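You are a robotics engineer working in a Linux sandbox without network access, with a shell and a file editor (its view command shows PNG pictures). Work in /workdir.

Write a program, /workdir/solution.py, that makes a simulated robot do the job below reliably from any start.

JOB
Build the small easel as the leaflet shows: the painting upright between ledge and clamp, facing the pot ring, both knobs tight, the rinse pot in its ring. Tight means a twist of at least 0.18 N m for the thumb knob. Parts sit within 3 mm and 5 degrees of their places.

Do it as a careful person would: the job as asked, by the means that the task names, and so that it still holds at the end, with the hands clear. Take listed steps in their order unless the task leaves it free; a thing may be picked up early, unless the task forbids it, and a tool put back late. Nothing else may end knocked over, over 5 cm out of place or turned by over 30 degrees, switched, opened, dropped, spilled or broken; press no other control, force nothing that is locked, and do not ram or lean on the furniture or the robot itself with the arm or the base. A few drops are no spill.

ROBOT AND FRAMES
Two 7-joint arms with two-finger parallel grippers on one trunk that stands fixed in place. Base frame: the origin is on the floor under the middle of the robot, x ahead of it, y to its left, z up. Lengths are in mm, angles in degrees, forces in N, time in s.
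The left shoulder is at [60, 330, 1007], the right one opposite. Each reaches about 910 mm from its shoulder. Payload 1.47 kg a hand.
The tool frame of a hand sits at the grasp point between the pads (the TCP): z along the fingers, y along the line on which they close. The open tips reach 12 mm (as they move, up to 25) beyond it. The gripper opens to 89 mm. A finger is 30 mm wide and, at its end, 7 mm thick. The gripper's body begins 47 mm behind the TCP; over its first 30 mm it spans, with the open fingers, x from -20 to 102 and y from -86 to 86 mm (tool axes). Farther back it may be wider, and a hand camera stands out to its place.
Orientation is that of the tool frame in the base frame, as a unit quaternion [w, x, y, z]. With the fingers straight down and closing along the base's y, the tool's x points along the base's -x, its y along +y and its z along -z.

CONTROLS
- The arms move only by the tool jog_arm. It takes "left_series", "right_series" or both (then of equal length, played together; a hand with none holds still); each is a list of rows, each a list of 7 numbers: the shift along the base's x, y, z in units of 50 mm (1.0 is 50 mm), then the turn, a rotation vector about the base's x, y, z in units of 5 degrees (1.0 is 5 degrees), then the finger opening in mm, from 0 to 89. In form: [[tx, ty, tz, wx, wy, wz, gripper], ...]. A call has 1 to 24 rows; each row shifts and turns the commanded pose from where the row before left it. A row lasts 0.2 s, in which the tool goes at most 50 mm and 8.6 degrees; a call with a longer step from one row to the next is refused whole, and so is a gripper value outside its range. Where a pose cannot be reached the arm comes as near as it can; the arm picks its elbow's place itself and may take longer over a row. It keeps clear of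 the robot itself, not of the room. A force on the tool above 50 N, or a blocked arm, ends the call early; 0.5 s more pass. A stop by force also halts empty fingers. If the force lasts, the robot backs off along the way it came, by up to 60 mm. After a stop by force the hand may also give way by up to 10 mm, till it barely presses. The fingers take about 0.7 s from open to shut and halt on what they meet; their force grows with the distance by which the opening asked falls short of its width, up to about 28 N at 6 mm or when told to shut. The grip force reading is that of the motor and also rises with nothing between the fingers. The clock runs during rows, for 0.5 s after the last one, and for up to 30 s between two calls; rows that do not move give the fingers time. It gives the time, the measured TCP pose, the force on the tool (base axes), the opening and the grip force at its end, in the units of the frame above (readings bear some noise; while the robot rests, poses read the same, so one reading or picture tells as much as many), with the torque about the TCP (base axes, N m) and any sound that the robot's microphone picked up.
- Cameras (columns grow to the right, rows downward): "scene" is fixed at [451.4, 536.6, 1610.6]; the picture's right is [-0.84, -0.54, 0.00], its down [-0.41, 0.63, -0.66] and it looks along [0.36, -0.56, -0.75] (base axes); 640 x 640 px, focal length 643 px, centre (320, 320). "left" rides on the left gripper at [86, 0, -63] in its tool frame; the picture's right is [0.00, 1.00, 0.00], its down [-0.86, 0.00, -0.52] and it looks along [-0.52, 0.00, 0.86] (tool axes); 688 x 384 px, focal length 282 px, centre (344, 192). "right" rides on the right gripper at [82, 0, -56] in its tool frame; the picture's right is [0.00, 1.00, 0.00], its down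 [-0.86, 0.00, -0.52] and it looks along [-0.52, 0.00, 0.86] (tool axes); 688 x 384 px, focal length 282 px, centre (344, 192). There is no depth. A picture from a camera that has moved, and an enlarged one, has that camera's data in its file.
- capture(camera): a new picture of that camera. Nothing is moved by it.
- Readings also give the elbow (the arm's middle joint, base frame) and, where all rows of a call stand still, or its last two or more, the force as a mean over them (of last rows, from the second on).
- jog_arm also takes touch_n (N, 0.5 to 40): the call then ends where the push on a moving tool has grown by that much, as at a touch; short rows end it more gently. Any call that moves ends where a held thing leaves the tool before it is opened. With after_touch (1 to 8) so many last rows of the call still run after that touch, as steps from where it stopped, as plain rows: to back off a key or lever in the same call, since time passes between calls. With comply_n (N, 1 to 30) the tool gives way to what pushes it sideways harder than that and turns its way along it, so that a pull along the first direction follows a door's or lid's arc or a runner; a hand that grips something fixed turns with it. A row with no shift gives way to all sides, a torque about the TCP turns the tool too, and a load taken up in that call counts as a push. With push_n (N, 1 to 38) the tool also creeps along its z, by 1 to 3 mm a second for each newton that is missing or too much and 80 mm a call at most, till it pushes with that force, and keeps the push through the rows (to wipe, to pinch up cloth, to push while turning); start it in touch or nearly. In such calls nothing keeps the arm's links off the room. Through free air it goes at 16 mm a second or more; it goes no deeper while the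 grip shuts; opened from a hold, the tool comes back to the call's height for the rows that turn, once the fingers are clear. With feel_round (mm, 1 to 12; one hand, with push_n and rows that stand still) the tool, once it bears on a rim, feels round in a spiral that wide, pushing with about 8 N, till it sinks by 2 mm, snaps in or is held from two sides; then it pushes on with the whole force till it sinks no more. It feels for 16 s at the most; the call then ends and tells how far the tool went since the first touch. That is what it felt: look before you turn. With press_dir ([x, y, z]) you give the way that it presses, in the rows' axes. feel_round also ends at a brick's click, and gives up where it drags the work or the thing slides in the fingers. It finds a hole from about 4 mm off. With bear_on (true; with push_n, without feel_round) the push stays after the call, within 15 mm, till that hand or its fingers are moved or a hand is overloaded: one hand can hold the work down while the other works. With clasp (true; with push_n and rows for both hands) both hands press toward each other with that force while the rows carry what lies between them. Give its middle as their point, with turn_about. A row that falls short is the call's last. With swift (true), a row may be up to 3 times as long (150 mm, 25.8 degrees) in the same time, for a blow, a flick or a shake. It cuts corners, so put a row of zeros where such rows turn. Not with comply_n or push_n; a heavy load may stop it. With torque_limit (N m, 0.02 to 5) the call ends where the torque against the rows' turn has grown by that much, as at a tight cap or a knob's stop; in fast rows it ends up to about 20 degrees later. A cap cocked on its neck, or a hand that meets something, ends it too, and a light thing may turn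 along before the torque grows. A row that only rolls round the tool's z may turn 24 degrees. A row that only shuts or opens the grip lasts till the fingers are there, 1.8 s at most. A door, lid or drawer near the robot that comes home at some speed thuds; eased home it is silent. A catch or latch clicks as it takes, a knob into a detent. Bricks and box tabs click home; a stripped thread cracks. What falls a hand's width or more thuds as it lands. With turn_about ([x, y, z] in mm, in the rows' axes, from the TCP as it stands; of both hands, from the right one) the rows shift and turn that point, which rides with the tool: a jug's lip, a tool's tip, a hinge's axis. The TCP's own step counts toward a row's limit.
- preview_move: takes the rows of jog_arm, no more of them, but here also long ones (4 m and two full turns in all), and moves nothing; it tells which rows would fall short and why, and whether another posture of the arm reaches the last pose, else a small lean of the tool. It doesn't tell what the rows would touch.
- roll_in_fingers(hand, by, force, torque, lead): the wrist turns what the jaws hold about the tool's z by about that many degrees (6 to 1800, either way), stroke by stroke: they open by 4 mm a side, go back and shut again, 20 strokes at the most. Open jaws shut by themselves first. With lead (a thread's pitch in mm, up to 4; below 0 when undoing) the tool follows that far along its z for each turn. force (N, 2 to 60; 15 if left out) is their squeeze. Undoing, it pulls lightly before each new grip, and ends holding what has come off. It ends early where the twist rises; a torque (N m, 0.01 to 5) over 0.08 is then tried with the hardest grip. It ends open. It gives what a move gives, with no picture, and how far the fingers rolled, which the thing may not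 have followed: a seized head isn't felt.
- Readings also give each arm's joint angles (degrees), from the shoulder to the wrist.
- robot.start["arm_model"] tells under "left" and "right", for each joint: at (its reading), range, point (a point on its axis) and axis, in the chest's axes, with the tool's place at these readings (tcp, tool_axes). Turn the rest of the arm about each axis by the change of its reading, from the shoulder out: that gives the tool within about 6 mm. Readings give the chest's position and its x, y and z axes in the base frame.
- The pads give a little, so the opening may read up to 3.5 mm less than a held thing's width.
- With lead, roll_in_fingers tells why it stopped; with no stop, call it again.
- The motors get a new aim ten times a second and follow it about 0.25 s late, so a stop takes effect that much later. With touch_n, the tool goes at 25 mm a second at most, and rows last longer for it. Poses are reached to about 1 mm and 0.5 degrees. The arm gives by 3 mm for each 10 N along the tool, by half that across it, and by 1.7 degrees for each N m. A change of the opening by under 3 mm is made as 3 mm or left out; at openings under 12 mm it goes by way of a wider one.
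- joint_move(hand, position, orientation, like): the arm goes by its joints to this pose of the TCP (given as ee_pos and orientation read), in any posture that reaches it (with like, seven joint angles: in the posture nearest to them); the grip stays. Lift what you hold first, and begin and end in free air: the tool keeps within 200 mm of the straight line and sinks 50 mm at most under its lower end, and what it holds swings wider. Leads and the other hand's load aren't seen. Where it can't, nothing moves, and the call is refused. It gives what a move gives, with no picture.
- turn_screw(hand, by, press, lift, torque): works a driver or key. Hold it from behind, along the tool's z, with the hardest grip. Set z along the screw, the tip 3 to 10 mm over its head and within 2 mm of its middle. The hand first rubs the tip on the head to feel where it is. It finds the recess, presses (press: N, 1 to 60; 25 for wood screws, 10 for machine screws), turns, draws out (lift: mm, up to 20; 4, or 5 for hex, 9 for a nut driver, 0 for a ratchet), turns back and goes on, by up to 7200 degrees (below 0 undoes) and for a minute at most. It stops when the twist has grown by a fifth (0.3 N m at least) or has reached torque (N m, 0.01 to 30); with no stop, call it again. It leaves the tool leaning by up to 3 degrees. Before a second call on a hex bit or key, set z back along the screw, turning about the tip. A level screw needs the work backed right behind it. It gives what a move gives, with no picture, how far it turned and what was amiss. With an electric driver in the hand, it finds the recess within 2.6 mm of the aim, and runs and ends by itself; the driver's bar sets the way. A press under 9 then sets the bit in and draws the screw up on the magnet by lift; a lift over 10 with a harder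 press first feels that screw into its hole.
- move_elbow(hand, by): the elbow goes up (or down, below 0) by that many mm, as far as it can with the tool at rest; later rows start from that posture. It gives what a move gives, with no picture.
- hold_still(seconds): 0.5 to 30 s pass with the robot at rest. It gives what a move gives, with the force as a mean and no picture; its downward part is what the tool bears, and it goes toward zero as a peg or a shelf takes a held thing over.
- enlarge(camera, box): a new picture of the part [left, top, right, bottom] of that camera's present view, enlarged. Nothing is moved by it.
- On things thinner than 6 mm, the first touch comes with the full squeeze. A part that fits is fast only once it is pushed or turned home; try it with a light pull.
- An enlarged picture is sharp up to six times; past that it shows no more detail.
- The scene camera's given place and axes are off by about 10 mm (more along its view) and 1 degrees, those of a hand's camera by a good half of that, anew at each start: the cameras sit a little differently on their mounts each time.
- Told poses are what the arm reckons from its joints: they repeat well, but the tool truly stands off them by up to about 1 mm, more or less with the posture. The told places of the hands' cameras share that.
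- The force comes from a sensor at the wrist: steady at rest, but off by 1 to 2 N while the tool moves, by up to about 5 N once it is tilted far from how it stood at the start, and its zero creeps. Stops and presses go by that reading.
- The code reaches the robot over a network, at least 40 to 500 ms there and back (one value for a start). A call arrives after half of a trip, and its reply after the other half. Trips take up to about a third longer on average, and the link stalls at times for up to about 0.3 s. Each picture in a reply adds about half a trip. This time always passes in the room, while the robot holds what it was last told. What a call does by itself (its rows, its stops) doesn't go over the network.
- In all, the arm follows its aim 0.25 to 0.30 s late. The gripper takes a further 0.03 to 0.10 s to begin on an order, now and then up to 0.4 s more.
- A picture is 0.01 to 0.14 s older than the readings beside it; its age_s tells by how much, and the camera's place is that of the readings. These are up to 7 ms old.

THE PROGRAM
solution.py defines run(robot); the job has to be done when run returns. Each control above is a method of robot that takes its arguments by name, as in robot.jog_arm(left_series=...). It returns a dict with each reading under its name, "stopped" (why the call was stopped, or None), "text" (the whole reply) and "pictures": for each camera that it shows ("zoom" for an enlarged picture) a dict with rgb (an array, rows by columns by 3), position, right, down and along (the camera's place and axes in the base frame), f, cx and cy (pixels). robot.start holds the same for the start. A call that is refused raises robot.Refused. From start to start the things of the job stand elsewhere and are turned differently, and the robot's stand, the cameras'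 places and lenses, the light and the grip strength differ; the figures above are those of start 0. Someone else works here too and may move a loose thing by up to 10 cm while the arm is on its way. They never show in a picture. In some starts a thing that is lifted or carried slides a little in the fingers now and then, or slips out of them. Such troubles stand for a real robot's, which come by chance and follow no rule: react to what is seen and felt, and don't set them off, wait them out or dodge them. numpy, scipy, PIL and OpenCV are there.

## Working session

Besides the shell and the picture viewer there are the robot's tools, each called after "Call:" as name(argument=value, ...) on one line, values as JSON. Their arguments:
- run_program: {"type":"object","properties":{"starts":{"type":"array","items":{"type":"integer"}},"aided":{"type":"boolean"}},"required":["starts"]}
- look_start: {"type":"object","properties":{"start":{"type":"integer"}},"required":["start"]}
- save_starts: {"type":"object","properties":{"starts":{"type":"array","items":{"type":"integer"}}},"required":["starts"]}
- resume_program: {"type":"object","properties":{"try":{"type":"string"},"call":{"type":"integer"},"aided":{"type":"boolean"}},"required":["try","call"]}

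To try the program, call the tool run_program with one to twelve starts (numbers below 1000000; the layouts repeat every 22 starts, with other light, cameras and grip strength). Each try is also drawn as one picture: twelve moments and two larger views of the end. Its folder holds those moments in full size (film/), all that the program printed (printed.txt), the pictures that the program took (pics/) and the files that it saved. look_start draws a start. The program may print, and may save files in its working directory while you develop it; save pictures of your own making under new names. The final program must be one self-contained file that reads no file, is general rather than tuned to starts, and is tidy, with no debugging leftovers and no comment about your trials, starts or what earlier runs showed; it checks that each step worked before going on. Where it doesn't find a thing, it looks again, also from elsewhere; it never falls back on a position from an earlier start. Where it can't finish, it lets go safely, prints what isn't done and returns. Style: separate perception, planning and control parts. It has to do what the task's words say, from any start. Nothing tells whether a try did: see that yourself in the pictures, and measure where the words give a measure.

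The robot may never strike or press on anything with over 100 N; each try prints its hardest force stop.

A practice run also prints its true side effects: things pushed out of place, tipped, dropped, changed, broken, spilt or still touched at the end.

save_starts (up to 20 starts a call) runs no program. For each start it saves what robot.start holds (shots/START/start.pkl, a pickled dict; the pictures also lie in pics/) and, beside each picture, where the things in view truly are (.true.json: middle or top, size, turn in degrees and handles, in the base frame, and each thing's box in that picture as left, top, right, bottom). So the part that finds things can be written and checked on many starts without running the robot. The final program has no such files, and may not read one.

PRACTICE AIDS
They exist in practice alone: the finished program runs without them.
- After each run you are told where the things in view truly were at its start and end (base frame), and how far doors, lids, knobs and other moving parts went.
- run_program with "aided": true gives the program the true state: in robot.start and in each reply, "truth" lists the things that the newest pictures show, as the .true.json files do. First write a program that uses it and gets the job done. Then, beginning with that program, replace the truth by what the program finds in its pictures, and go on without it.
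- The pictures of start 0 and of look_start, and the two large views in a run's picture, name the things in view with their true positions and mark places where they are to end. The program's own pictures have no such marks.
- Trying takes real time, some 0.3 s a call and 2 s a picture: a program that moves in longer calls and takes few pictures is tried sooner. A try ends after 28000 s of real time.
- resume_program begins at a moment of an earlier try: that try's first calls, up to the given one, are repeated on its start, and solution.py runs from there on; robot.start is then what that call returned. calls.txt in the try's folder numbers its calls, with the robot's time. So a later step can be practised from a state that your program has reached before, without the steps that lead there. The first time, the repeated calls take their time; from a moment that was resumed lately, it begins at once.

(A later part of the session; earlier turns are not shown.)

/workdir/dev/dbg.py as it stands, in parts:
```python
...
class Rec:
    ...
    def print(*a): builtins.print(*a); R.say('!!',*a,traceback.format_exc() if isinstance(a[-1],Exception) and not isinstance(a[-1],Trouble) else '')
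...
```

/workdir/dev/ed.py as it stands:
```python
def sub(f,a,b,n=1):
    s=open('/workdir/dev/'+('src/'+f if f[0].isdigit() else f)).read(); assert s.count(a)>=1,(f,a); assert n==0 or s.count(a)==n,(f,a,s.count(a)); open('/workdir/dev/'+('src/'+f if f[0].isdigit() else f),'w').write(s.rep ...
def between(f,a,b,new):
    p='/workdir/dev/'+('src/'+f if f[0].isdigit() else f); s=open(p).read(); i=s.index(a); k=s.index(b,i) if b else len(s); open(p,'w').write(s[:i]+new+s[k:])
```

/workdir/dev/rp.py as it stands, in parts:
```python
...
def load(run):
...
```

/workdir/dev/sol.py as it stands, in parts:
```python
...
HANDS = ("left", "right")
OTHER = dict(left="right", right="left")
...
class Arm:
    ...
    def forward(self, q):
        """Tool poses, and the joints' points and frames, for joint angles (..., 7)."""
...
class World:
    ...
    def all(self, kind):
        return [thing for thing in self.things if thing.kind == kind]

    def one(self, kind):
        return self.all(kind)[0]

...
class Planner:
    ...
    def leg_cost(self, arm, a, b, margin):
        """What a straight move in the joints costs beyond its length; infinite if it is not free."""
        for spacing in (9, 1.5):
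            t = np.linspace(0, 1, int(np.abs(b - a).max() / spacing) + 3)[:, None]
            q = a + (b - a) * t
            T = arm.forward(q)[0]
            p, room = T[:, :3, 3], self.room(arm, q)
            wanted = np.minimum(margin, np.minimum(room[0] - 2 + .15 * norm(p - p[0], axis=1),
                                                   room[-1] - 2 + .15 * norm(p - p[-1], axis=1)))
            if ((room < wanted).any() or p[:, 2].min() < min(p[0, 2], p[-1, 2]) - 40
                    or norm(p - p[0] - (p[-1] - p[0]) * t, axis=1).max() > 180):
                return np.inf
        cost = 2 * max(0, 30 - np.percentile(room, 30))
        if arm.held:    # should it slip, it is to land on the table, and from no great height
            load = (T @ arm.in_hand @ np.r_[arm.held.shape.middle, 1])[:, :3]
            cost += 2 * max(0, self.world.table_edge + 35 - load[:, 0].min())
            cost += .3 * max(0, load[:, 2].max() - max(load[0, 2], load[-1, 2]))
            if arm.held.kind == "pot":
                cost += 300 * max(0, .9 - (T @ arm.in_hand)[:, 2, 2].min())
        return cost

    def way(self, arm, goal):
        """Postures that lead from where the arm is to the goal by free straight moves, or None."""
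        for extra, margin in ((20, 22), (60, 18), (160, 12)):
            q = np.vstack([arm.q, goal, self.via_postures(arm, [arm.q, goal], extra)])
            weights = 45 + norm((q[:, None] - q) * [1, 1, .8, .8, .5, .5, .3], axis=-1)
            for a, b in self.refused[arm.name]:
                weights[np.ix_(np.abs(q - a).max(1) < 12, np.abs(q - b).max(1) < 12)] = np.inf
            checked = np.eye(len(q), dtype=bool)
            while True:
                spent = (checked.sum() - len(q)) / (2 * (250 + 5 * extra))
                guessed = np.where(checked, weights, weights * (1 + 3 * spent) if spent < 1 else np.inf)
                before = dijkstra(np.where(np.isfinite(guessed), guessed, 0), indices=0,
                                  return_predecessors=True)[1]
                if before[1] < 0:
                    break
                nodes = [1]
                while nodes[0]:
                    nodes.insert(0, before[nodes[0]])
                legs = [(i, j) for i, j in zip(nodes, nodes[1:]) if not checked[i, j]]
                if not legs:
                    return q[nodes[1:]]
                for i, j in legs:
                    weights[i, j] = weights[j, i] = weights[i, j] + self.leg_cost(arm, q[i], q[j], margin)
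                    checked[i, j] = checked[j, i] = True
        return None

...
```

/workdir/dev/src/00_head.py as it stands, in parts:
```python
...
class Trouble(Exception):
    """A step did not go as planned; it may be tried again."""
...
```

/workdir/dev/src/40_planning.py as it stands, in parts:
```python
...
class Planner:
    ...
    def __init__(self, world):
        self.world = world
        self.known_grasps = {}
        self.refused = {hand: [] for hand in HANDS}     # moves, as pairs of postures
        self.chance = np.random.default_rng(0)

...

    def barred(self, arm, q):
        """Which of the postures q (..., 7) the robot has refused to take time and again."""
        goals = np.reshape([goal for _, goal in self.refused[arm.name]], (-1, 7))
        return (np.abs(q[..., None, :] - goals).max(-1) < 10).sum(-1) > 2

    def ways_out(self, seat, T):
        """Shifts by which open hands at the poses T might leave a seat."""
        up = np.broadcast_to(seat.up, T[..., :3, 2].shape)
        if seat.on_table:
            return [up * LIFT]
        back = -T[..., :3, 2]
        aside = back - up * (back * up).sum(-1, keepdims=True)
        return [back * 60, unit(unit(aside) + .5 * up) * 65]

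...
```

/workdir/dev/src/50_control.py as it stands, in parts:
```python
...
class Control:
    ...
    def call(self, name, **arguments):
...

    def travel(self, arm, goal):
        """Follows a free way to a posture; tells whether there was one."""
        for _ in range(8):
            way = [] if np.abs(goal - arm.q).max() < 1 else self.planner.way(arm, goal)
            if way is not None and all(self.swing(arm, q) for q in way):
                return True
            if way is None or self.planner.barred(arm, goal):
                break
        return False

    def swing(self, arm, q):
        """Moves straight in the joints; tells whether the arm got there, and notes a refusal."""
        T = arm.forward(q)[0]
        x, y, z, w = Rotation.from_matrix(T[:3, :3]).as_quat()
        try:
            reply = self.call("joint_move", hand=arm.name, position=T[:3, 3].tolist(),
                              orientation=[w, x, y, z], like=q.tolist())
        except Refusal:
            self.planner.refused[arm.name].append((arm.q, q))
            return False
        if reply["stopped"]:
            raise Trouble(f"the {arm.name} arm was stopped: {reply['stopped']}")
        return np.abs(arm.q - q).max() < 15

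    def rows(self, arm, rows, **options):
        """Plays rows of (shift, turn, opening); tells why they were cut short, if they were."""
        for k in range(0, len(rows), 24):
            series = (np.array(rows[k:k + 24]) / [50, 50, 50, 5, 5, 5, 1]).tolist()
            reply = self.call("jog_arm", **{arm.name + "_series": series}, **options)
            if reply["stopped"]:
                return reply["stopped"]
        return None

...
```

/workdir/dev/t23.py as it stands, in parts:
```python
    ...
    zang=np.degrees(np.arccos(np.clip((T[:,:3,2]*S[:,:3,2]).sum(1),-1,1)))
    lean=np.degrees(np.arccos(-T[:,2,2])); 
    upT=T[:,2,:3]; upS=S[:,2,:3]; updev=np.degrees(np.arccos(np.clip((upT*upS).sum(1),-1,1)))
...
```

```bash
cd /workdir/dev; export OMP_NUM_THREADS=1 OPENBLAS_NUM_THREADS=1; sed -i 's/lean=np.degrees(np.arccos(-T\[:,2,2\]))/lean=np.degrees(np.arccos(np.clip(-T[:,2,2],-1,1)))/' t23.py; python3 t23.py | grep -E "over|under|lean"; cat > t24.py <<'E'
import pickle,numpy as np
out=pickle.load(open('/tmp/feat.pkl','rb'))
y=np.array([o[0] for o in out]); keys=list(out[0][1]); V={k:np.array([o[1][k] for o in out]) for k in keys}
C=[(k,s,c,(V[k]*s>c*s)) for k in keys for s in(1,-1) for c in np.percentile(V[k],np.arange(2,99,2))]
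M=np.array([c[3] for c in C]); res=[]
for i in range(len(C)):
    for op,P in(('and',M[i]&M),('or',M[i]|M)):
        e=(P!=y).sum(1); j=e.argmin(); res.append((e[j],op,C[i][:3],C[j][:3]))
res.sort(key=lambda r:r[0]); [print(r) for r in res[:12:2]]
print()
for ref,f,r in out:
    if (ref and f['min6']>15) or (not ref and (f['over']>.5 or f['geo']>12)): print('REF' if ref else 'ok ',r['run'][4:],r['n'],r['gap'],r['q0'],r['q'],' '.join('%s %.1f'%(k,f[k]) for k in('geo','over','ang','dev','pathr')),'room %.0f'%r['room'])
E
python3 t24.py
```

```text
over     err  58 at 0.0   ref pct [ 0.   0.   0.3 32.5] ok pct [0.  0.  0.  1.2 3.7]
under    err 116 at 11.2   ref pct [ 0.   0.   0.  17.6] ok pct [ 0.   0.   3.1 12.4 19.9]
leanmax  err  78 at 65.1   ref pct [ 29.6  50.5  66.6 113.7] ok pct [  4.   48.3  79.1  97.3 104.9]
dlean    err  94 at 24.9   ref pct [ 0.1  4.3 22.6 89.5] ok pct [ 0.   9.3 37.  80.1 90. ]
(np.int64(24), 'and', ('zdev', 1, np.float64(1.8895163270575106)), ('min6', -1, np.float64(5.599999999999994)))
(np.int64(25), 'and', ('zdev', 1, np.float64(1.770070911354978)), ('min6', -1, np.float64(5.599999999999994)))
(np.int64(26), 'and', ('updev', 1, np.float64(2.0136308710951982)), ('min6', -1, np.float64(5.599999999999994)))
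(np.int64(27), 'and', ('geo', 1, np.float64(1.839074184144446)), ('min6', -1, np.float64(5.599999999999994)))
(np.int64(27), 'and', ('zdev', 1, np.float64(2.0535087951797477)), ('min6', -1, np.float64(5.599999999999994)))
(np.int64(27), 'and', ('updev', 1, np.float64(1.8035529753180055)), ('min6', -1, np.float64(5.599999999999994)))

ok  start1 52 16 [24, 52, -1, 64, 1, 65, 20] [78, 41, -32, 88, -77, 73, 135] geo 28.2 over 0.0 ang 99.3 dev 67.4 pathr 1.1 room 37
ok  start3 50 16 [26, 40, -1, 84, 1, 56, 24] [58, 36, -5, 95, -96, 79, 144] geo 30.4 over 0.0 ang 95.9 dev 85.0 pathr 1.2 room 35
ok  start3 74 16 [6, 48, -1, 70, 1, 62, 4] [-21, 35, 17, 88, 55, 94, -115] geo 21.6 over 0.0 ang 113.6 dev 48.3 pathr 1.1 room 37
ok  start3 143 28 [10, 8, 14, 110, 67, 35, 89] [26, 8, 0, 117, 112, 6, 80] geo 3.4 over 3.6 ang 43.6 dev 24.6 pathr 1.1 room -15
ok  start3 213 28 [61, -18, -3, 134, -59, 46, 60] [30, -19, -33, 138, 30, 12, -17] geo 18.2 over 0.0 ang 54.1 dev 72.4 pathr 1.0 room 65
ok  start3 217 28 [30, -19, -34, 138, 30, 12, -18] [-13, 43, 13, 69, 50, 70, -102] geo 20.5 over 0.0 ang 86.6 dev 30.3 pathr 1.1 room 169
ok  start3 222 28 [-13, 43, 12, 69, 50, 71, -103] [50, 20, -23, 139, -29, -17, -150] geo 27.7 over 0.0 ang 146.7 dev 104.1 pathr 1.2 room -7
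ok  start3 241 28 [13, 8, 11, 108, 55, 36, 100] [40, 4, -3, 78, -24, 74, 98] geo 12.1 over 0.0 ang 83.6 dev 59.1 pathr 1.2 room -11
ok  start3 291 28 [24, 17, -15, 109, 82, 28, 108] [16, 6, 7, 104, 51, 40, 106] geo 1.9 over 0.6 ang 44.4 dev 15.4 pathr 1.0 room 50
ok  start3 323 28 [-15, 18, 24, 131, -102, -16, 101] [-31, 19, 55, 129, -80, 9, 106] geo 1.2 over 0.6 ang 22.9 dev 9.5 pathr 1.0 room 65
ok  start5 76 16 [4, 35, -1, 92, 1, 53, -5] [-15, 36, 11, 82, 55, 102, -115] geo 20.0 over 0.0 ang 113.5 dev 53.3 pathr 1.1 room 42
ok  start12 64 16 [32, 36, 3, 87, -61, 81, 62] [46, 44, 10, 96, -107, 94, 150] geo 12.1 over 0.0 ang 80.7 dev 25.3 pathr 1.0 room 85
REF start12 88 16 [6, 34, 0, 93, 0, 52, 7] [-8, 30, 9, 100, 62, 98, -133] geo 28.2 over 0.0 ang 130.3 dev 62.6 pathr 1.1 room 36
ok  start12 88 16 [6, 34, 0, 93, 0, 52, 7] [-7, 28, 1, 88, 60, 86, -98] geo 16.2 over 0.0 ang 94.2 dev 40.1 pathr 1.1 room 43
REF start20 36 40 [29, 40, 18, 45, -1, 45, 81] [30, 32, 20, 102, -69, 43, -60] geo 104.9 over 0.0 ang 147.5 dev 40.8 pathr 1.0 room 64
REF start20 36 40 [29, 40, 18, 45, -1, 45, 81] [34, 39, 9, 83, -46, 68, -48] geo 24.2 over 0.0 ang 173.7 dev 57.4 pathr 1.0 room 50
REF start20 36 40 [29, 40, 18, 45, -1, 45, 81] [27, 26, 16, 68, -44, 65, 24] geo 5.9 over 0.0 ang 97.5 dev 24.4 pathr 1.0 room 175
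REF start20 37 40 [25, 27, 19, 63, 3, 39, 80] [30, 32, 20, 102, -69, 43, -60] geo 105.6 over 0.0 ang 147.0 dev 37.5 pathr 1.0 room 64
REF start20 37 40 [25, 27, 19, 63, 3, 39, 80] [30, 17, 20, 92, -69, 43, -60] geo 104.7 over 0.0 ang 150.7 dev 20.8 pathr 1.0 room 206
REF start20 37 40 [25, 27, 19, 63, 3, 39, 80] [20, 16, 16, 96, -42, 22, 9] geo 6.6 over 0.0 ang 114.0 dev 14.7 pathr 1.0 room 206
REF start20 37 40 [25, 27, 19, 63, 3, 39, 80] [26, 21, 25, 99, -55, 52, -76] geo 106.5 over 0.0 ang 147.5 dev 29.2 pathr 1.0 room 186
REF start20 57 16 [6, 33, 0, 95, 0, 52, 16] [-6, 51, 18, 67, 62, 92, -117] geo 26.1 over 0.0 ang 134.9 dev 63.1 pathr 1.1 room 39
REF start20 84 16 [10, 9, 0, 114, 47, 65, -112] [8, 25, 13, 132, 129, 82, 15] geo 95.2 over 0.0 ang 171.1 dev 58.7 pathr 1.3 room 50
REF start20 84 16 [10, 9, 0, 114, 47, 65, -112] [8, 10, 13, 122, 129, 82, 15] geo 24.7 over 0.0 ang 166.8 dev 55.1 pathr 1.1 room 28
ok  start20 84 16 [10, 9, 0, 114, 47, 65, -112] [3, 2, 3, 112, 95, 91, -3] geo 15.1 over 0.0 ang 120.3 dev 25.7 pathr 1.0 room 101
ok  start20 85 16 [7, 2, 0, 112, 95, 92, -3] [8, 25, 13, 132, 129, 82, 15] geo 2.4 over 3.7 ang 70.2 dev 26.5 pathr 1.0 room 50
REF start21 73 16 [23, 37, 1, 88, -1, 55, 13] [41, 35, 15, 99, -104, 87, 144] geo 34.2 over 0.0 ang 99.1 dev 95.2 pathr 1.4 room 33
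ok  start21 73 16 [23, 37, 1, 88, -1, 55, 13] [39, 31, 14, 98, -99, 75, 135] geo 27.5 over 0.0 ang 88.8 dev 75.6 pathr 1.1 room 41
REF start21 103 16 [5, 32, -3, 96, 2, 51, 5] [-7, 40, 7, 87, 61, 102, -131] geo 27.7 over 0.0 ang 133.5 dev 62.9 pathr 1.2 room 34
REF start21 103 16 [5, 32, -3, 96, 2, 51, 5] [2, 26, -2, 100, 67, 101, -128] geo 26.3 over 0.0 ang 129.4 dev 60.0 pathr 1.1 room 41
ok  start23 82 16 [5, 49, 2, 68, -2, 64, 5] [-14, 28, 17, 77, 53, 100, -132] geo 21.8 over 0.0 ang 139.2 dev 34.7 pathr 1.0 room 43
ok  start23 156 52 [23, 32, -4, 105, -23, 25, -131] [38, 13, -7, 82, -14, 67, -123] geo 2.3 over 1.2 ang 12.9 dev 29.2 pathr 1.0 room 35
ok  start25 80 16 [5, 47, 0, 72, 0, 61, 5] [-21, 35, 18, 88, 55, 94, -115] geo 21.8 over 0.0 ang 115.2 dev 50.2 pathr 1.1 room 41
ok  start25 400 45 [4, 12, -4, 109, 127, -43, 49] [-2, 11, -1, 86, 141, -59, 24] geo 1.2 over 0.8 ang 1.1 dev 6.6 pathr 1.0 room 124
ok  start25 401 45 [-2, 11, 0, 86, 141, -59, 24] [58, 29, 0, 89, 87, -22, 32] geo 5.2 over 0.5 ang 109.3 dev 142.9 pathr 1.1 room 33
ok  start25 404 45 [57, 29, 2, 88, 88, -23, 31] [48, 12, -10, 104, 69, -1, 40] geo 1.8 over 1.2 ang 4.4 dev 15.4 pathr 1.0 room 58
REF start25 446 45 [53, 24, -13, 73, -5, 66, -60] [9, 29, 6, 67, 12, 58, 95] geo 95.1 over 0.0 ang 168.9 dev 20.0 pathr 1.0 room 31
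```

```bash
cd /workdir/dev; cp -r src src_021; cat ed.py; cat f2.py; cat fake.py | head -120
```

```text
def sub(f,a,b,n=1):
    s=open('/workdir/dev/'+('src/'+f if f[0].isdigit() else f)).read(); assert s.count(a)>=1,(f,a); assert n==0 or s.count(a)==n,(f,a,s.count(a)); open('/workdir/dev/'+('src/'+f if f[0].isdigit() else f),'w').write(s.replace(a,b))
def between(f,a,b,new):
    p='/workdir/dev/'+('src/'+f if f[0].isdigit() else f); s=open(p).read(); i=s.index(a); k=s.index(b,i) if b else len(s); open(p,'w').write(s[:i]+new+s[k:])
# job logic on the kinematic fake, vision stubbed
import sys; from fake import *
import traceback,os
class Eyes0:
    def __init__(s,c,n): s.world=c.world; s.n=n
    def survey(s):
        s.world.things=world_of(s.n).things+[Thing('leaflet',shift(865,200,740)@turn(Z,-90))]; s.world.unseen=[]; s.world.one('base').place=0
    def inspect(s,t): return []
    def __getattr__(s,k): return lambda *a,**kw: True
def main(n):
    f=Fake(n); f.roll_in_fingers=lambda **k: f.reply(stopped='twist',**{'fingers rolled':2200}); j=Job(f); j.feel_for_stud=lambda arm,seat: j.lower(arm,seat)<5; j.work_down=lambda *a:None; j.eyes=Eyes0(j.control,n); out=[]
    co=j.control.close_on; rel=j.control.release
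    def close_on(arm,thing,grasp): f.width[arm.name]=grasp.width; return co(arm,thing,grasp)
    def release(arm,gap): f.width[arm.name]=0; return rel(arm,gap)
    j.control.close_on=close_on; j.control.release=release
    pk=j.pick
    def pick(m):
        out.append('%s%s%s:%s%.0f'%(m.thing.kind[:3],'>' if m.seat.on_table else '','^%.0f'%np.degrees(np.arccos(unit(m.pick.poses[-1][:3,3]-m.pick.poses[-3][:3,3])[2])) if m.hook else '',m.arm.name[0],m.cost)); return pk(m)
    rl=j.planner.relay
    def relay(thing,seat):
        t=time.time(); m=rl(thing,seat); out.append('[relay %s %.0fs]'%(thing.kind,time.time()-t))
        if not m:
            P=j.planner; print('NO RELAY',n,thing.kind,thing.middle,j.world.one('base').T[:2,3],yaw_of(j.world.one('base').T[:,0]),{a.name:(len(P.options(a,thing,Seat(thing.T),P.grasps(thing))),len(P.options(a,thing,seat,P.grasps(thing)))) for a in j.world.arms.values()}); raise KeyError
        return m
    j.planner.relay=relay
    wy=j.planner.way
    def way(arm,goal):
        t=time.time(); r=wy(arm,goal)
        if r is None:
            print('NOWAY',n,arm.name,arm.held and arm.held.kind,arm.q,goal,arm.T[:3,3],arm.T[:3,2],arm.forward(goal)[0][:3,3],j.planner.room(arm,np.array([arm.q,goal])),'%.0fs'%(time.time()-t))
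            pickle.dump((j.world,arm.name,goal),open(f'/tmp/noway{n}.pkl','wb'))
        return r
    j.planner.way=way
    lv=j.leave
    def leave(m,number,travel=0):
        if m.thing.kind=='knob': out.append('J7=%.0f'%(m.arm.q[6]*m.arm.sense))
        lv(m,number,travel)
        if 'adj' in os.environ: out.append('adj+' if j.planner.adjusting(m.thing,seat_for(j.world,m.thing.kind,number)) else 'ADJ-')
    j.leave=leave
    nd=j.planner.nudging
    def nudging(*a):
        r=nd(*a); out.append('n:%s%.1f'%(r[0].name[0],r[1].cost) if r else 'NUDGE-'); return r
    j.planner.nudging=nudging
    def all_nudges():
        s=seat_for(j.world,'painting',0)
        for side in(1,-1): j.nudge(s,(side*90,0,60),-side*X,(40,55,70),0,6)
        j.nudge(s,(0,-7,100),Y,(25,40,55),2.5,2.5); j.nudge(seat_for(j.world,'clamp',0),(0,-31.7,20),Y-Z,(0,),3,4); return True
    j.look_over=all_nudges
    j.pick=pick; t=time.time()
    try: j.run()
    except KeyError: pass
    except Exception: print(traceback.format_exc()[-900:])
    print(n,j.world.one('base').T[:2,3],round(yaw_of(j.world.one('base').T[:,0])),*out,'calls',f.n,'sim %.0f real %.0f'%(f.t,time.time()-t),flush=True)
for n in map(int,sys.argv[1:]): main(n)
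# kinematic stand-in for the robot, for offline checks of plans
from off import *
class Fake:
    class Refused(Exception): pass
    def __init__(s,n):
        s.start=pickle.load(open(f'/workdir/shots/{n}/start.pkl','rb')); s.w=world_of(n); s.t=0; s.n=0
        s.gap={h:89. for h in HANDS}; s.start['truth']=truth(n); s.width={h:0 for h in HANDS}
    def reply(s,**k):
        r=dict(stopped=None,text='',time=s.t,pictures=s.start['pictures'],truth=s.start['truth']); s.n+=1
        for h,a in s.w.arms.items():
            T=a.forward(a.q)[0]; x,y,z,w=Rotation.from_matrix(T[:3,:3]).as_quat()
            r.update({h+'_ee_pos':T[:3,3],h+'_orientation':[w,x,y,z],h+'_joint angles':a.q.copy(),h+'_finger_gap':max(s.gap[h],s.width[h]),h+'_wrist_force':[0,0,0],h+'_ft_torque':[0,0,0]})
        r.update(k); return r
    def joint_move(s,hand,position,orientation,like):
        a=s.w.arms[hand]; s.t+=1.2+np.abs(a.q-like).max()/70; a.q=np.array(like); return s.reply()
    def jog_arm(s,left_series=None,right_series=None,**k):
        for h,rows in(('left',left_series),('right',right_series)):
            a=s.w.arms[h]
            for r in rows or []:
                T=a.forward(a.q)[0]; G=pose(T[:3,3]+np.array(r[:3])*50,twist(np.r_[0,0,0,np.array(r[3:6])*5])[:3,:3]@T[:3,:3])
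                q,ok=a.follow(a.q[None],G); a.q=q[0]; s.gap[h]=r[6]; s.t+=max(.2,norm(r[:3])*2 if 'touch_n' in k else 0)
                if not ok[0]: print('jog falls short',h,a.q)
        s.t+=.6; return s.reply()
    def capture(s,camera): return s.reply()
    def hold_still(s,seconds): s.t+=seconds; return s.reply()
```

```bash
cd /workdir/runs; for s in 20 21 25; do echo "=== $s"; grep -E "^(!!|==|# (next_move|nudge|inspect|feel|tighten|place_base|lower))" 021_start$s/log.txt | awk '/== mount pot/{exit} 1' | sed -e 's/|.*| cla/| cla/' | cut -c1-150 | grep -v "^# lower height [78]\.[0-9] " ; done
```

```text
=== 20
== find_missing call 25 t=35
== place_base call 25 t=35
# lower height 4.4 lateral [ 0.8 -1.2] cpu 0.0
# place_base True base [597.4 -93.3 768.1] err [-1.6 -0.3 -0.9] yaw 20.2/20.0 tilt 0.1/0 cpu 4.2
== mount mast 0 call 45 t=109
# next_move right [ 653.3 -264.8  748.1] cost 1.9 table False hook None toolz [-0.0, -0.0, -1.0] -> [-0.34, 0.92, -0.19] cpu 0.8
# lower height 0.5 lateral [ 0.3 -0.3] cpu 0.0
== mount mast 1 call 72 t=145
# next_move left [684.7  75.2 748.1] cost 5.3 table False hook None toolz [-0.0, 0.0, -1.0] -> [0.34, -0.92, 0.19] cpu 0.4
# lower height 0.1 lateral [0.7 0.5] cpu 0.0
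== mount spacer 0 call 99 t=182
# next_move left [670.7 300.5 753.1] cost 1.8 table False hook None toolz [-0.18, -0.58, -0.79] -> [0.26, -0.7, -0.66] cpu 0.8
# lower height 0.6 lateral [0.6 0.7] cpu 0.0
== mount spacer 1 call 122 t=221
# next_move right [565.6 218.4 753.2] cost 1.9 table False hook None toolz [0.59, 0.14, -0.79] -> [0.26, -0.7, -0.67] cpu 0.4
# lower height 1.2 lateral [ 0.2 -0.3] cpu 0.0
== mount ledge 0 call 145 t=263
# next_move left [678.2 133.8 750.4] cost 5.4 table False hook None toolz [0.38, 0.03, -0.92] -> [0.42, -0.03, -0.91] cpu 0.6
# lower height 0.3 lateral [-0.1 -0.2] cpu 0.0
== mount painting 0 call 170 t=308
# next_move right [ 864.  -436.6  812.8] cost 5.6 table False hook 44 toolz [0.37, -0.15, -0.92] -> [0.19, -0.13, -0.97] cpu 4.0
# lower height 0.7 lateral [-0.9 -0.6] cpu 0.0
== mount clamp 0 call 195 t=354
# next_move right [ 711.1 -352.4  749.5] cost 1.3 table False hook None toolz [-0.0, 0.0, -1.0] -> [0.07, -0.18, -0.98] cpu 0.3
# lower height 0.2 lateral [-0.2  0.1] cpu 0.0
# inspect [] | cla[-0.2 -0.2  0.  -4.9  0.1  0.5] pai[-0.5  0.2  0.  -0.3  0.4  0.4]
# nudge ((0, -7, 100), array([0., 1., 0.]), (25, 40, 55), 2.5, 2.5) cpu 0.3
# nudge ((0, -31.7, 20), array([ 0.,  1., -1.]), (0,), 3, 4) cpu 0.2
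# inspect [] | cla[0.2 0.6 0.1 0.3 0.2 0.3] pai[-0.3  0.4  0.  -0.1  0.5  0.2]
== mount rail 0 call 242 t=428
# next_move right [ 624.6 -470.6  747. ] cost 1.8 table False hook None toolz [-0.0, 0.0, -1.0] -> [0.07, -0.18, -0.98] cpu 0.3
# lower height 0.3 lateral [0.3 0.2] cpu 0.0
== mount knob 0 call 268 t=465
# next_move left [680.9 206.8 749. ] cost 1.8 table False hook None toolz [-0.0, -0.0, -1.0] -> [0.07, -0.18, -0.98] cpu 1.3
# lower height 6.3 lateral [-0.7  0.3] cpu 0.0
# lower height 6.5 lateral [ 0.6 -0.2] cpu 0.0
# lower height 3.2 lateral [ 0.9 -0.4] cpu 0.0
# feel_for_stud True cpu 0.0
# tighten True cpu 0.3
# inspect [] | cla[ 0.  -0.4  0.  -8.1 -0.3 -0.9] pai[-1.3 -0.2  0.   0.1  0.  -0.5]
# nudge ((0, -7, 100), array([0., 1., 0.]), (25, 40, 55), 2.5, 2.5) cpu 0.4
# nudge ((0, -31.7, 20), array([ 0.,  1., -1.]), (0,), 3, 4) cpu 0.2
# inspect [] | cla[ 0.4  0.4  0.1 -1.1 -0.3 -0.5] pai[-0.9  1.5  0.1 -0.9  0.1  0.1]
== mount knob 1 call 324 t=709
# next_move left [746.3 312.4 748.8] cost 1.8 table False hook None toolz [-0.0, 0.0, -1.0] -> [0.05, -0.18, -0.98] cpu 0.4
# lower height 4.6 lateral [-0.1  0.2] cpu 0.0
# feel_for_stud True cpu 0.0
# tighten True cpu 0.3
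=== 21
== find_missing call 24 t=34
== place_base call 24 t=34
!! Trouble: no free way for the left arm 
== recover call 37 t=89
!! Trouble: no free way for the left arm 
== recover call 39 t=93
# lower height 1.4 lateral [0.8 0. ] cpu 0.0
== find_missing None call 45 t=106
== place_base call 45 t=106
# lower height 0.9 lateral [ 0.5 -0.9] cpu 0.0
# place_base True base [606.4 -86.8 769.1] err [-0.6 -0.8  0.1] yaw 25.1/25.0 tilt 0.3/0 cpu 3.2
== mount mast 0 call 61 t=129
# next_move left [627.1  83.8 748.3] cost 2.1 table False hook None toolz [0.0, 0.0, -1.0] -> [0.91, 0.42, -0.0] cpu 1.0
# lower height 0.0 lateral [ 0.9 -0. ] cpu 0.0
== mount mast 1 call 88 t=160
# next_move right [ 652.7 -298.1  748.4] cost 1.9 table False hook None toolz [-0.0, -0.0, -1.0] -> [-0.42, 0.89, -0.19] cpu 0.4
# lower height -0.3 lateral [ 0.3 -0.1] cpu 0.0
== mount spacer 0 call 118 t=200
# next_move left [664.3 315.4 753. ] cost 1.8 table False hook None toolz [-0.12, -0.6, -0.79] -> [0.31, -0.68, -0.67] cpu 0.8
# lower height 0.3 lateral [0.8 0.7] cpu 0.0
== mount spacer 1 call 141 t=238
# next_move right [593.6 233.  753. ] cost 1.9 table False hook None toolz [0.6, 0.09, -0.79] -> [0.32, -0.68, -0.67] cpu 0.4
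# lower height 0.6 lateral [-0.5 -0. ] cpu 0.0
== mount ledge 0 call 165 t=279
# next_move left [670.1 164.3 750.1] cost 5.4 table False hook None toolz [0.38, -0.01, -0.92] -> [0.42, 0.0, -0.91] cpu 0.6
# lower height 1.8 lateral [ 0.7 -0.2] cpu 0.0
== mount painting 0 call 189 t=318
# next_move right [ 790.  -455.4  812.8] cost 3.5 table False hook 44 toolz [0.18, -0.13, -0.98] -> [0.19, -0.12, -0.97] cpu 7.2
# lower height 1.6 lateral [ 1.2 -0.4] cpu 0.0
== mount clamp 0 call 213 t=357
# next_move right [ 624.8 -361.4  750.1] cost 1.3 table False hook None toolz [0.0, 0.0, -1.0] -> [0.07, -0.18, -0.98] cpu 0.3
# lower height 0.1 lateral [0.5 0.4] cpu 0.0
== mount rail 0 call 236 t=388
# next_move right [ 580.7 -463.7  747.4] cost 1.8 table False hook None toolz [-0.0, -0.0, -1.0] -> [0.07, -0.18, -0.98] cpu 0.4
# lower height -1.1 lateral [-1.2  0.4] cpu 0.0
== mount knob 0 call 259 t=415
# next_move left [728.7 331.3 749. ] cost 1.8 table False hook None toolz [0.0, -0.0, -1.0] -> [0.07, -0.17, -0.98] cpu 1.5
# lower height 4.7 lateral [ 0.3 -0.6] cpu 0.0
# feel_for_stud True cpu 0.0
# tighten True cpu 0.2
# inspect [] | cla[ 0.5 -0.4  0.1 -7.5 -0.1 -0.1] pai[ 1.8 -1.3  0.1  1.1 -0.4 -0.1]
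# nudge ((np.float64(90.0), 0, 60), array([-1., -0., -0.]), (40, 55, 70), 0.0, 6) cpu 1.0
# inspect [] | cla[-1.  -0.7  0.1 -9.1 -0.2  0.1] pai[-0.1 -1.2  0.1  0.7 -0.5 -0. ]
# nudge ((0, -7, 100), array([0., 1., 0.]), (25, 40, 55), 2.5, 2.5) cpu 0.4
# nudge ((0, -31.7, 20), array([ 0.,  1., -1.]), (0,), 3, 4) cpu 0.2
# inspect [] | cla[-0.8  0.1  0.1 -1.8 -0.1  0. ] pai[-0.   0.5  0.1  0.  -0.4 -0. ]
== mount knob 1 call 326 t=660
# next_move left [656.1 228.2 749.1] cost 1.5 table False hook None toolz [-0.0, -0.0, -1.0] -> [0.08, -0.17, -0.98] cpu 0.7
# lower height 9.6 lateral [ 0.9 -0.5] cpu 0.0
# feel_for_stud True cpu 0.0
# tighten True cpu 0.3
# inspect [] | cla[ 0.3 -0.3  0.  -8.7 -0.2 -0. ] pai[-0.1 -0.2  0.1  0.8 -0.4  0.2]
# nudge ((0, -7, 100), array([0., 1., 0.]), (25, 40, 55), 2.5, 2.5) cpu 0.4
# nudge ((0, -31.7, 20), array([ 0.,  1., -1.]), (0,), 3, 4) cpu 0.2
# inspect [] | cla[ 0.6  0.5 -0.1 -1.2 -0.1 -0.1] pai[ 0.1  0.6  0.1  0.1 -0.4  0.7]
=== 25
== find_missing call 24 t=33
== place_base call 24 t=33
# lower height 0.7 lateral [0.8 0.6] cpu 0.0
# place_base True base [ 605.8 -103.4  769.4] err [-0.2  0.6  0.4] yaw 24.9/25.0 tilt 0.2/0 cpu 2.7
== mount mast 0 call 39 t=85
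# next_move left [632.1  58.  747.7] cost 2.1 table False hook None toolz [-0.0, 0.0, -1.0] -> [0.91, 0.42, -0.0] cpu 0.8
# lower height 0.3 lateral [0.8 0. ] cpu 0.0
== mount mast 1 call 66 t=117
# next_move right [ 743.8 -275.5  748.2] cost 2.1 table False hook None toolz [0.0, -0.0, -1.0] -> [-0.42, 0.89, -0.19] cpu 0.3
# lower height 0.4 lateral [ 0.3 -0.3] cpu 0.0
== mount spacer 0 call 95 t=155
# next_move left [571.8 252.9 752.9] cost 1.8 table False hook None toolz [-0.02, -0.61, -0.79] -> [0.31, -0.68, -0.66] cpu 0.9
# lower height 0.6 lateral [ 0.4 -0.8] cpu 0.0
== mount spacer 1 call 118 t=194
# next_move right [510.2 206.7 752.9] cost 1.8 table False hook None toolz [0.05, 0.61, -0.79] -> [-0.19, 0.41, -0.89] cpu 0.5
# lower height 2.0 lateral [-0.3  0. ] cpu 0.0
== mount ledge 0 call 142 t=237
# next_move left [661.1 152.8 750. ] cost 9.3 table False hook None toolz [0.5, -0.04, -0.87] -> [0.52, 0.06, -0.85] cpu 0.7
# lower height 1.2 lateral [0.6 0.4] cpu 0.0
== mount painting 0 call 164 t=276
# next_move right [ 817.8 -425.2  813.2] cost 4.2 table False hook 44 toolz [0.27, 0.08, -0.96] -> [-0.04, -0.23, -0.97] cpu 6.1
# lower height 1.5 lateral [ 0.8 -0.6] cpu 0.0
== mount clamp 0 call 188 t=317
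# next_move right [ 597.8 -364.8  749.8] cost 1.3 table False hook None toolz [-0.0, -0.0, -1.0] -> [0.07, -0.17, -0.98] cpu 0.4
# lower height -0.9 lateral [0.3 0.6] cpu 0.0
# inspect [] | cla[ 0.6 -0.7 -0.1 -8.5 -0.4 -0.4] pai[-1.3 -0.5  0.   0.2 -0.8 -0.3]
# nudge ((0, -7, 100), array([0., 1., 0.]), (25, 40, 55), 2.5, 2.5) cpu 0.3
# nudge ((0, -31.7, 20), array([ 0.,  1., -1.]), (0,), 3, 4) cpu 0.2
# inspect [] | cla[ 0.6  0.1 -0.2 -0.5 -0.5 -0.4] pai[-0.9  0.5  0.  -0.2 -0.9 -0.2]
== mount rail 0 call 236 t=386
# next_move right [ 654.  -464.7  747.4] cost 1.8 table False hook None toolz [-0.0, 0.0, -1.0] -> [0.07, -0.18, -0.98] cpu 0.4
# lower height 0.9 lateral [-1.1  0.1] cpu 0.0
== mount knob 0 call 259 t=415
# next_move left [652.4 233.9 748.8] cost 2.3 table False hook None toolz [-0.0, -0.0, -1.0] -> [0.06, -0.18, -0.98] cpu 1.5
# lower height 6.0 lateral [ 0.5 -0.6] cpu 0.0
# feel_for_stud True cpu 0.0
# tighten True cpu 0.2
# inspect [] | cla[ 0.8 -1.5  0.1 -8.  -0.5  0.5] pai[-0.6 -1.8 -0.   1.4 -0.8  1.6]
# nudge ((0, -7, 100), array([0., 1., 0.]), (25, 40, 55), 2.5, 2.5) cpu 0.5
# nudge ((0, -31.7, 20), array([ 0.,  1., -1.]), (0,), 3, 4) cpu 0.2
# inspect [] | cla[ 0.5 -0.4  0.  -1.3 -0.5  0.1] pai[-0.2 -0.2  0.1  0.7 -0.8  1.6]
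== mount knob 1 call 313 t=646
# next_move left [672.  298.6 748.8] cost 1.5 table False hook None toolz [-0.0, 0.0, -1.0] -> [0.07, -0.18, -0.98] cpu 0.5
# lower height 9.4 lateral [ 0.2 -0.4] cpu 0.0
# lower height 6.9 lateral [ 0.1 -0.5] cpu 0.0
# feel_for_stud True cpu 0.0
# tighten True cpu 0.2
# inspect [] | cla[ 0.8 -0.7 -0.  -8.6 -0.3  0.3] pai[ 0.3 -1.3  0.1  1.7 -0.6  1.4]
# nudge ((0, -7, 100), array([0., 1., 0.]), (25, 40, 55), 2.5, 2.5) cpu 0.6
# nudge ((0, -31.7, 20), array([ 0.,  1., -1.]), (0,), 3, 4) cpu 0.2
# inspect [] | cla[ 0.8 -0.   0.1 -2.  -0.2  0.1] pai[ 0.   1.   0.2 -0.1 -0.6  0.4]
```

```bash
cd /workdir/dev; python3 - <<'E'
from ed import *
# refused moves: split long ones; bar a goal while the other arm stays
between('50_control.py','    def travel(self, arm, goal):','    def rows(self','''    def travel(self, arm, goal):
        """Follows a free way to a posture; tells whether there was one."""
        for _ in range(4):
            way = [] if np.abs(goal - arm.q).max() < 1 else self.planner.way(arm, goal)
            if way is not None and all(self.swing(arm, q) for q in way):
                return True
            if way is None or self.planner.barred(arm, goal):
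                break
        return False

    def swing(self, arm, q):
        """Moves straight in the joints, by halves if it is refused; tells whether the arm got there."""
        T = arm.forward(q)[0]
        x, y, z, w = Rotation.from_matrix(T[:3, :3]).as_quat()
        try:
            reply = self.call("joint_move", hand=arm.name, position=T[:3, 3].tolist(),
                              orientation=[w, x, y, z], like=q.tolist())
        except Refusal:
            if np.abs(q - arm.q).max() > 30:
                return self.swing(arm, (arm.q + q) / 2) and self.swing(arm, q)
            self.planner.bar(arm, q)
            return False
        if reply["stopped"]:
            raise Trouble(f"the {arm.name} arm was stopped: {reply['stopped']}")
        return np.abs(arm.q - q).max() < 15

''')
sub('40_planning.py','''        self.refused = {hand: [] for hand in HANDS}     # moves, as pairs of postures
''','''        self.refused = {hand: [] for hand in HANDS}     # postures, each with the other arm's
''')
between('40_planning.py','    def barred(self','    def ways_out','''    def bar(self, arm, q):
        self.refused[arm.name].append(np.r_[q, self.world.arms[OTHER[arm.name]].q])

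    def barred(self, arm, q):
        """Which of the postures q (..., 7) the robot has refused with the other arm as it is."""
        refused = np.reshape(self.refused[arm.name], (-1, 14))
        still = np.abs(refused[:, 7:] - self.world.arms[OTHER[arm.name]].q).max(1) < 12
        return (np.abs(q[..., None, :] - refused[still, :7]).max(-1) < 12).any(-1)

''')
sub('40_planning.py','''            for a, b in self.refused[arm.name]:
                weights[np.ix_(np.abs(q - a).max(1) < 12, np.abs(q - b).max(1) < 12)] = np.inf
''','')
sub('40_planning.py','''            if ((room < wanted).any() or''','''            if ((room < wanted).any() or self.barred(arm, q[t[:, 0] > .2]).any() or''') if False else None
E
grep -n "refused\|barred" src/*.py
```

```text
src/40_planning.py:113:        self.refused = {hand: [] for hand in HANDS}     # postures, each with the other arm's
src/40_planning.py:122:        self.refused[arm.name].append(np.r_[q, self.world.arms[OTHER[arm.name]].q])
src/40_planning.py:124:    def barred(self, arm, q):
src/40_planning.py:125:        """Which of the postures q (..., 7) the robot has refused with the other arm as it is."""
src/40_planning.py:126:        refused = np.reshape(self.refused[arm.name], (-1, 14))
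src/40_planning.py:127:        still = np.abs(refused[:, 7:] - self.world.arms[OTHER[arm.name]].q).max(1) < 12
src/40_planning.py:128:        return (np.abs(q[..., None, :] - refused[still, :7]).max(-1) < 12).any(-1)
src/40_planning.py:178:        q = q[~self.barred(arm, q)]
src/45_ways.py:35:              & (q[:, 3] > 32) & (q[:, 3] < 150) & ~self.barred(arm, q)]
src/45_ways.py:64:            for a, b in self.refused[arm.name]:
src/50_control.py:44:            raise Refusal(f"{name} refused: {refusal}") from None
src/50_control.py:70:            if way is None or self.planner.barred(arm, goal):
src/50_control.py:75:        """Moves straight in the joints, by halves if it is refused; tells whether the arm got there."""Traceback (most recent call last):
  File "<stdin>", line 43, in <module>
  File "/workdir/dev/ed.py", line 2, in sub
    s=open('/workdir/dev/'+('src/'+f if f[0].isdigit() else f)).read(); assert s.count(a)>=1,(f,a); assert n==0 or s.count(a)==n,(f,a,s.count(a)); open('/workdir/dev/'+('src/'+f if f[0].isdigit() else f),'w').write(s.replace(a,b))
                                                                               ^^^^^^^^^^^^^
AssertionError: ('40_planning.py', '            for a, b in self.refused[arm.name]:\n                weights[np.ix_(np.abs(q - a).max(1) < 12, np.abs(q - b).max(1) < 12)] = np.inf\n')
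```

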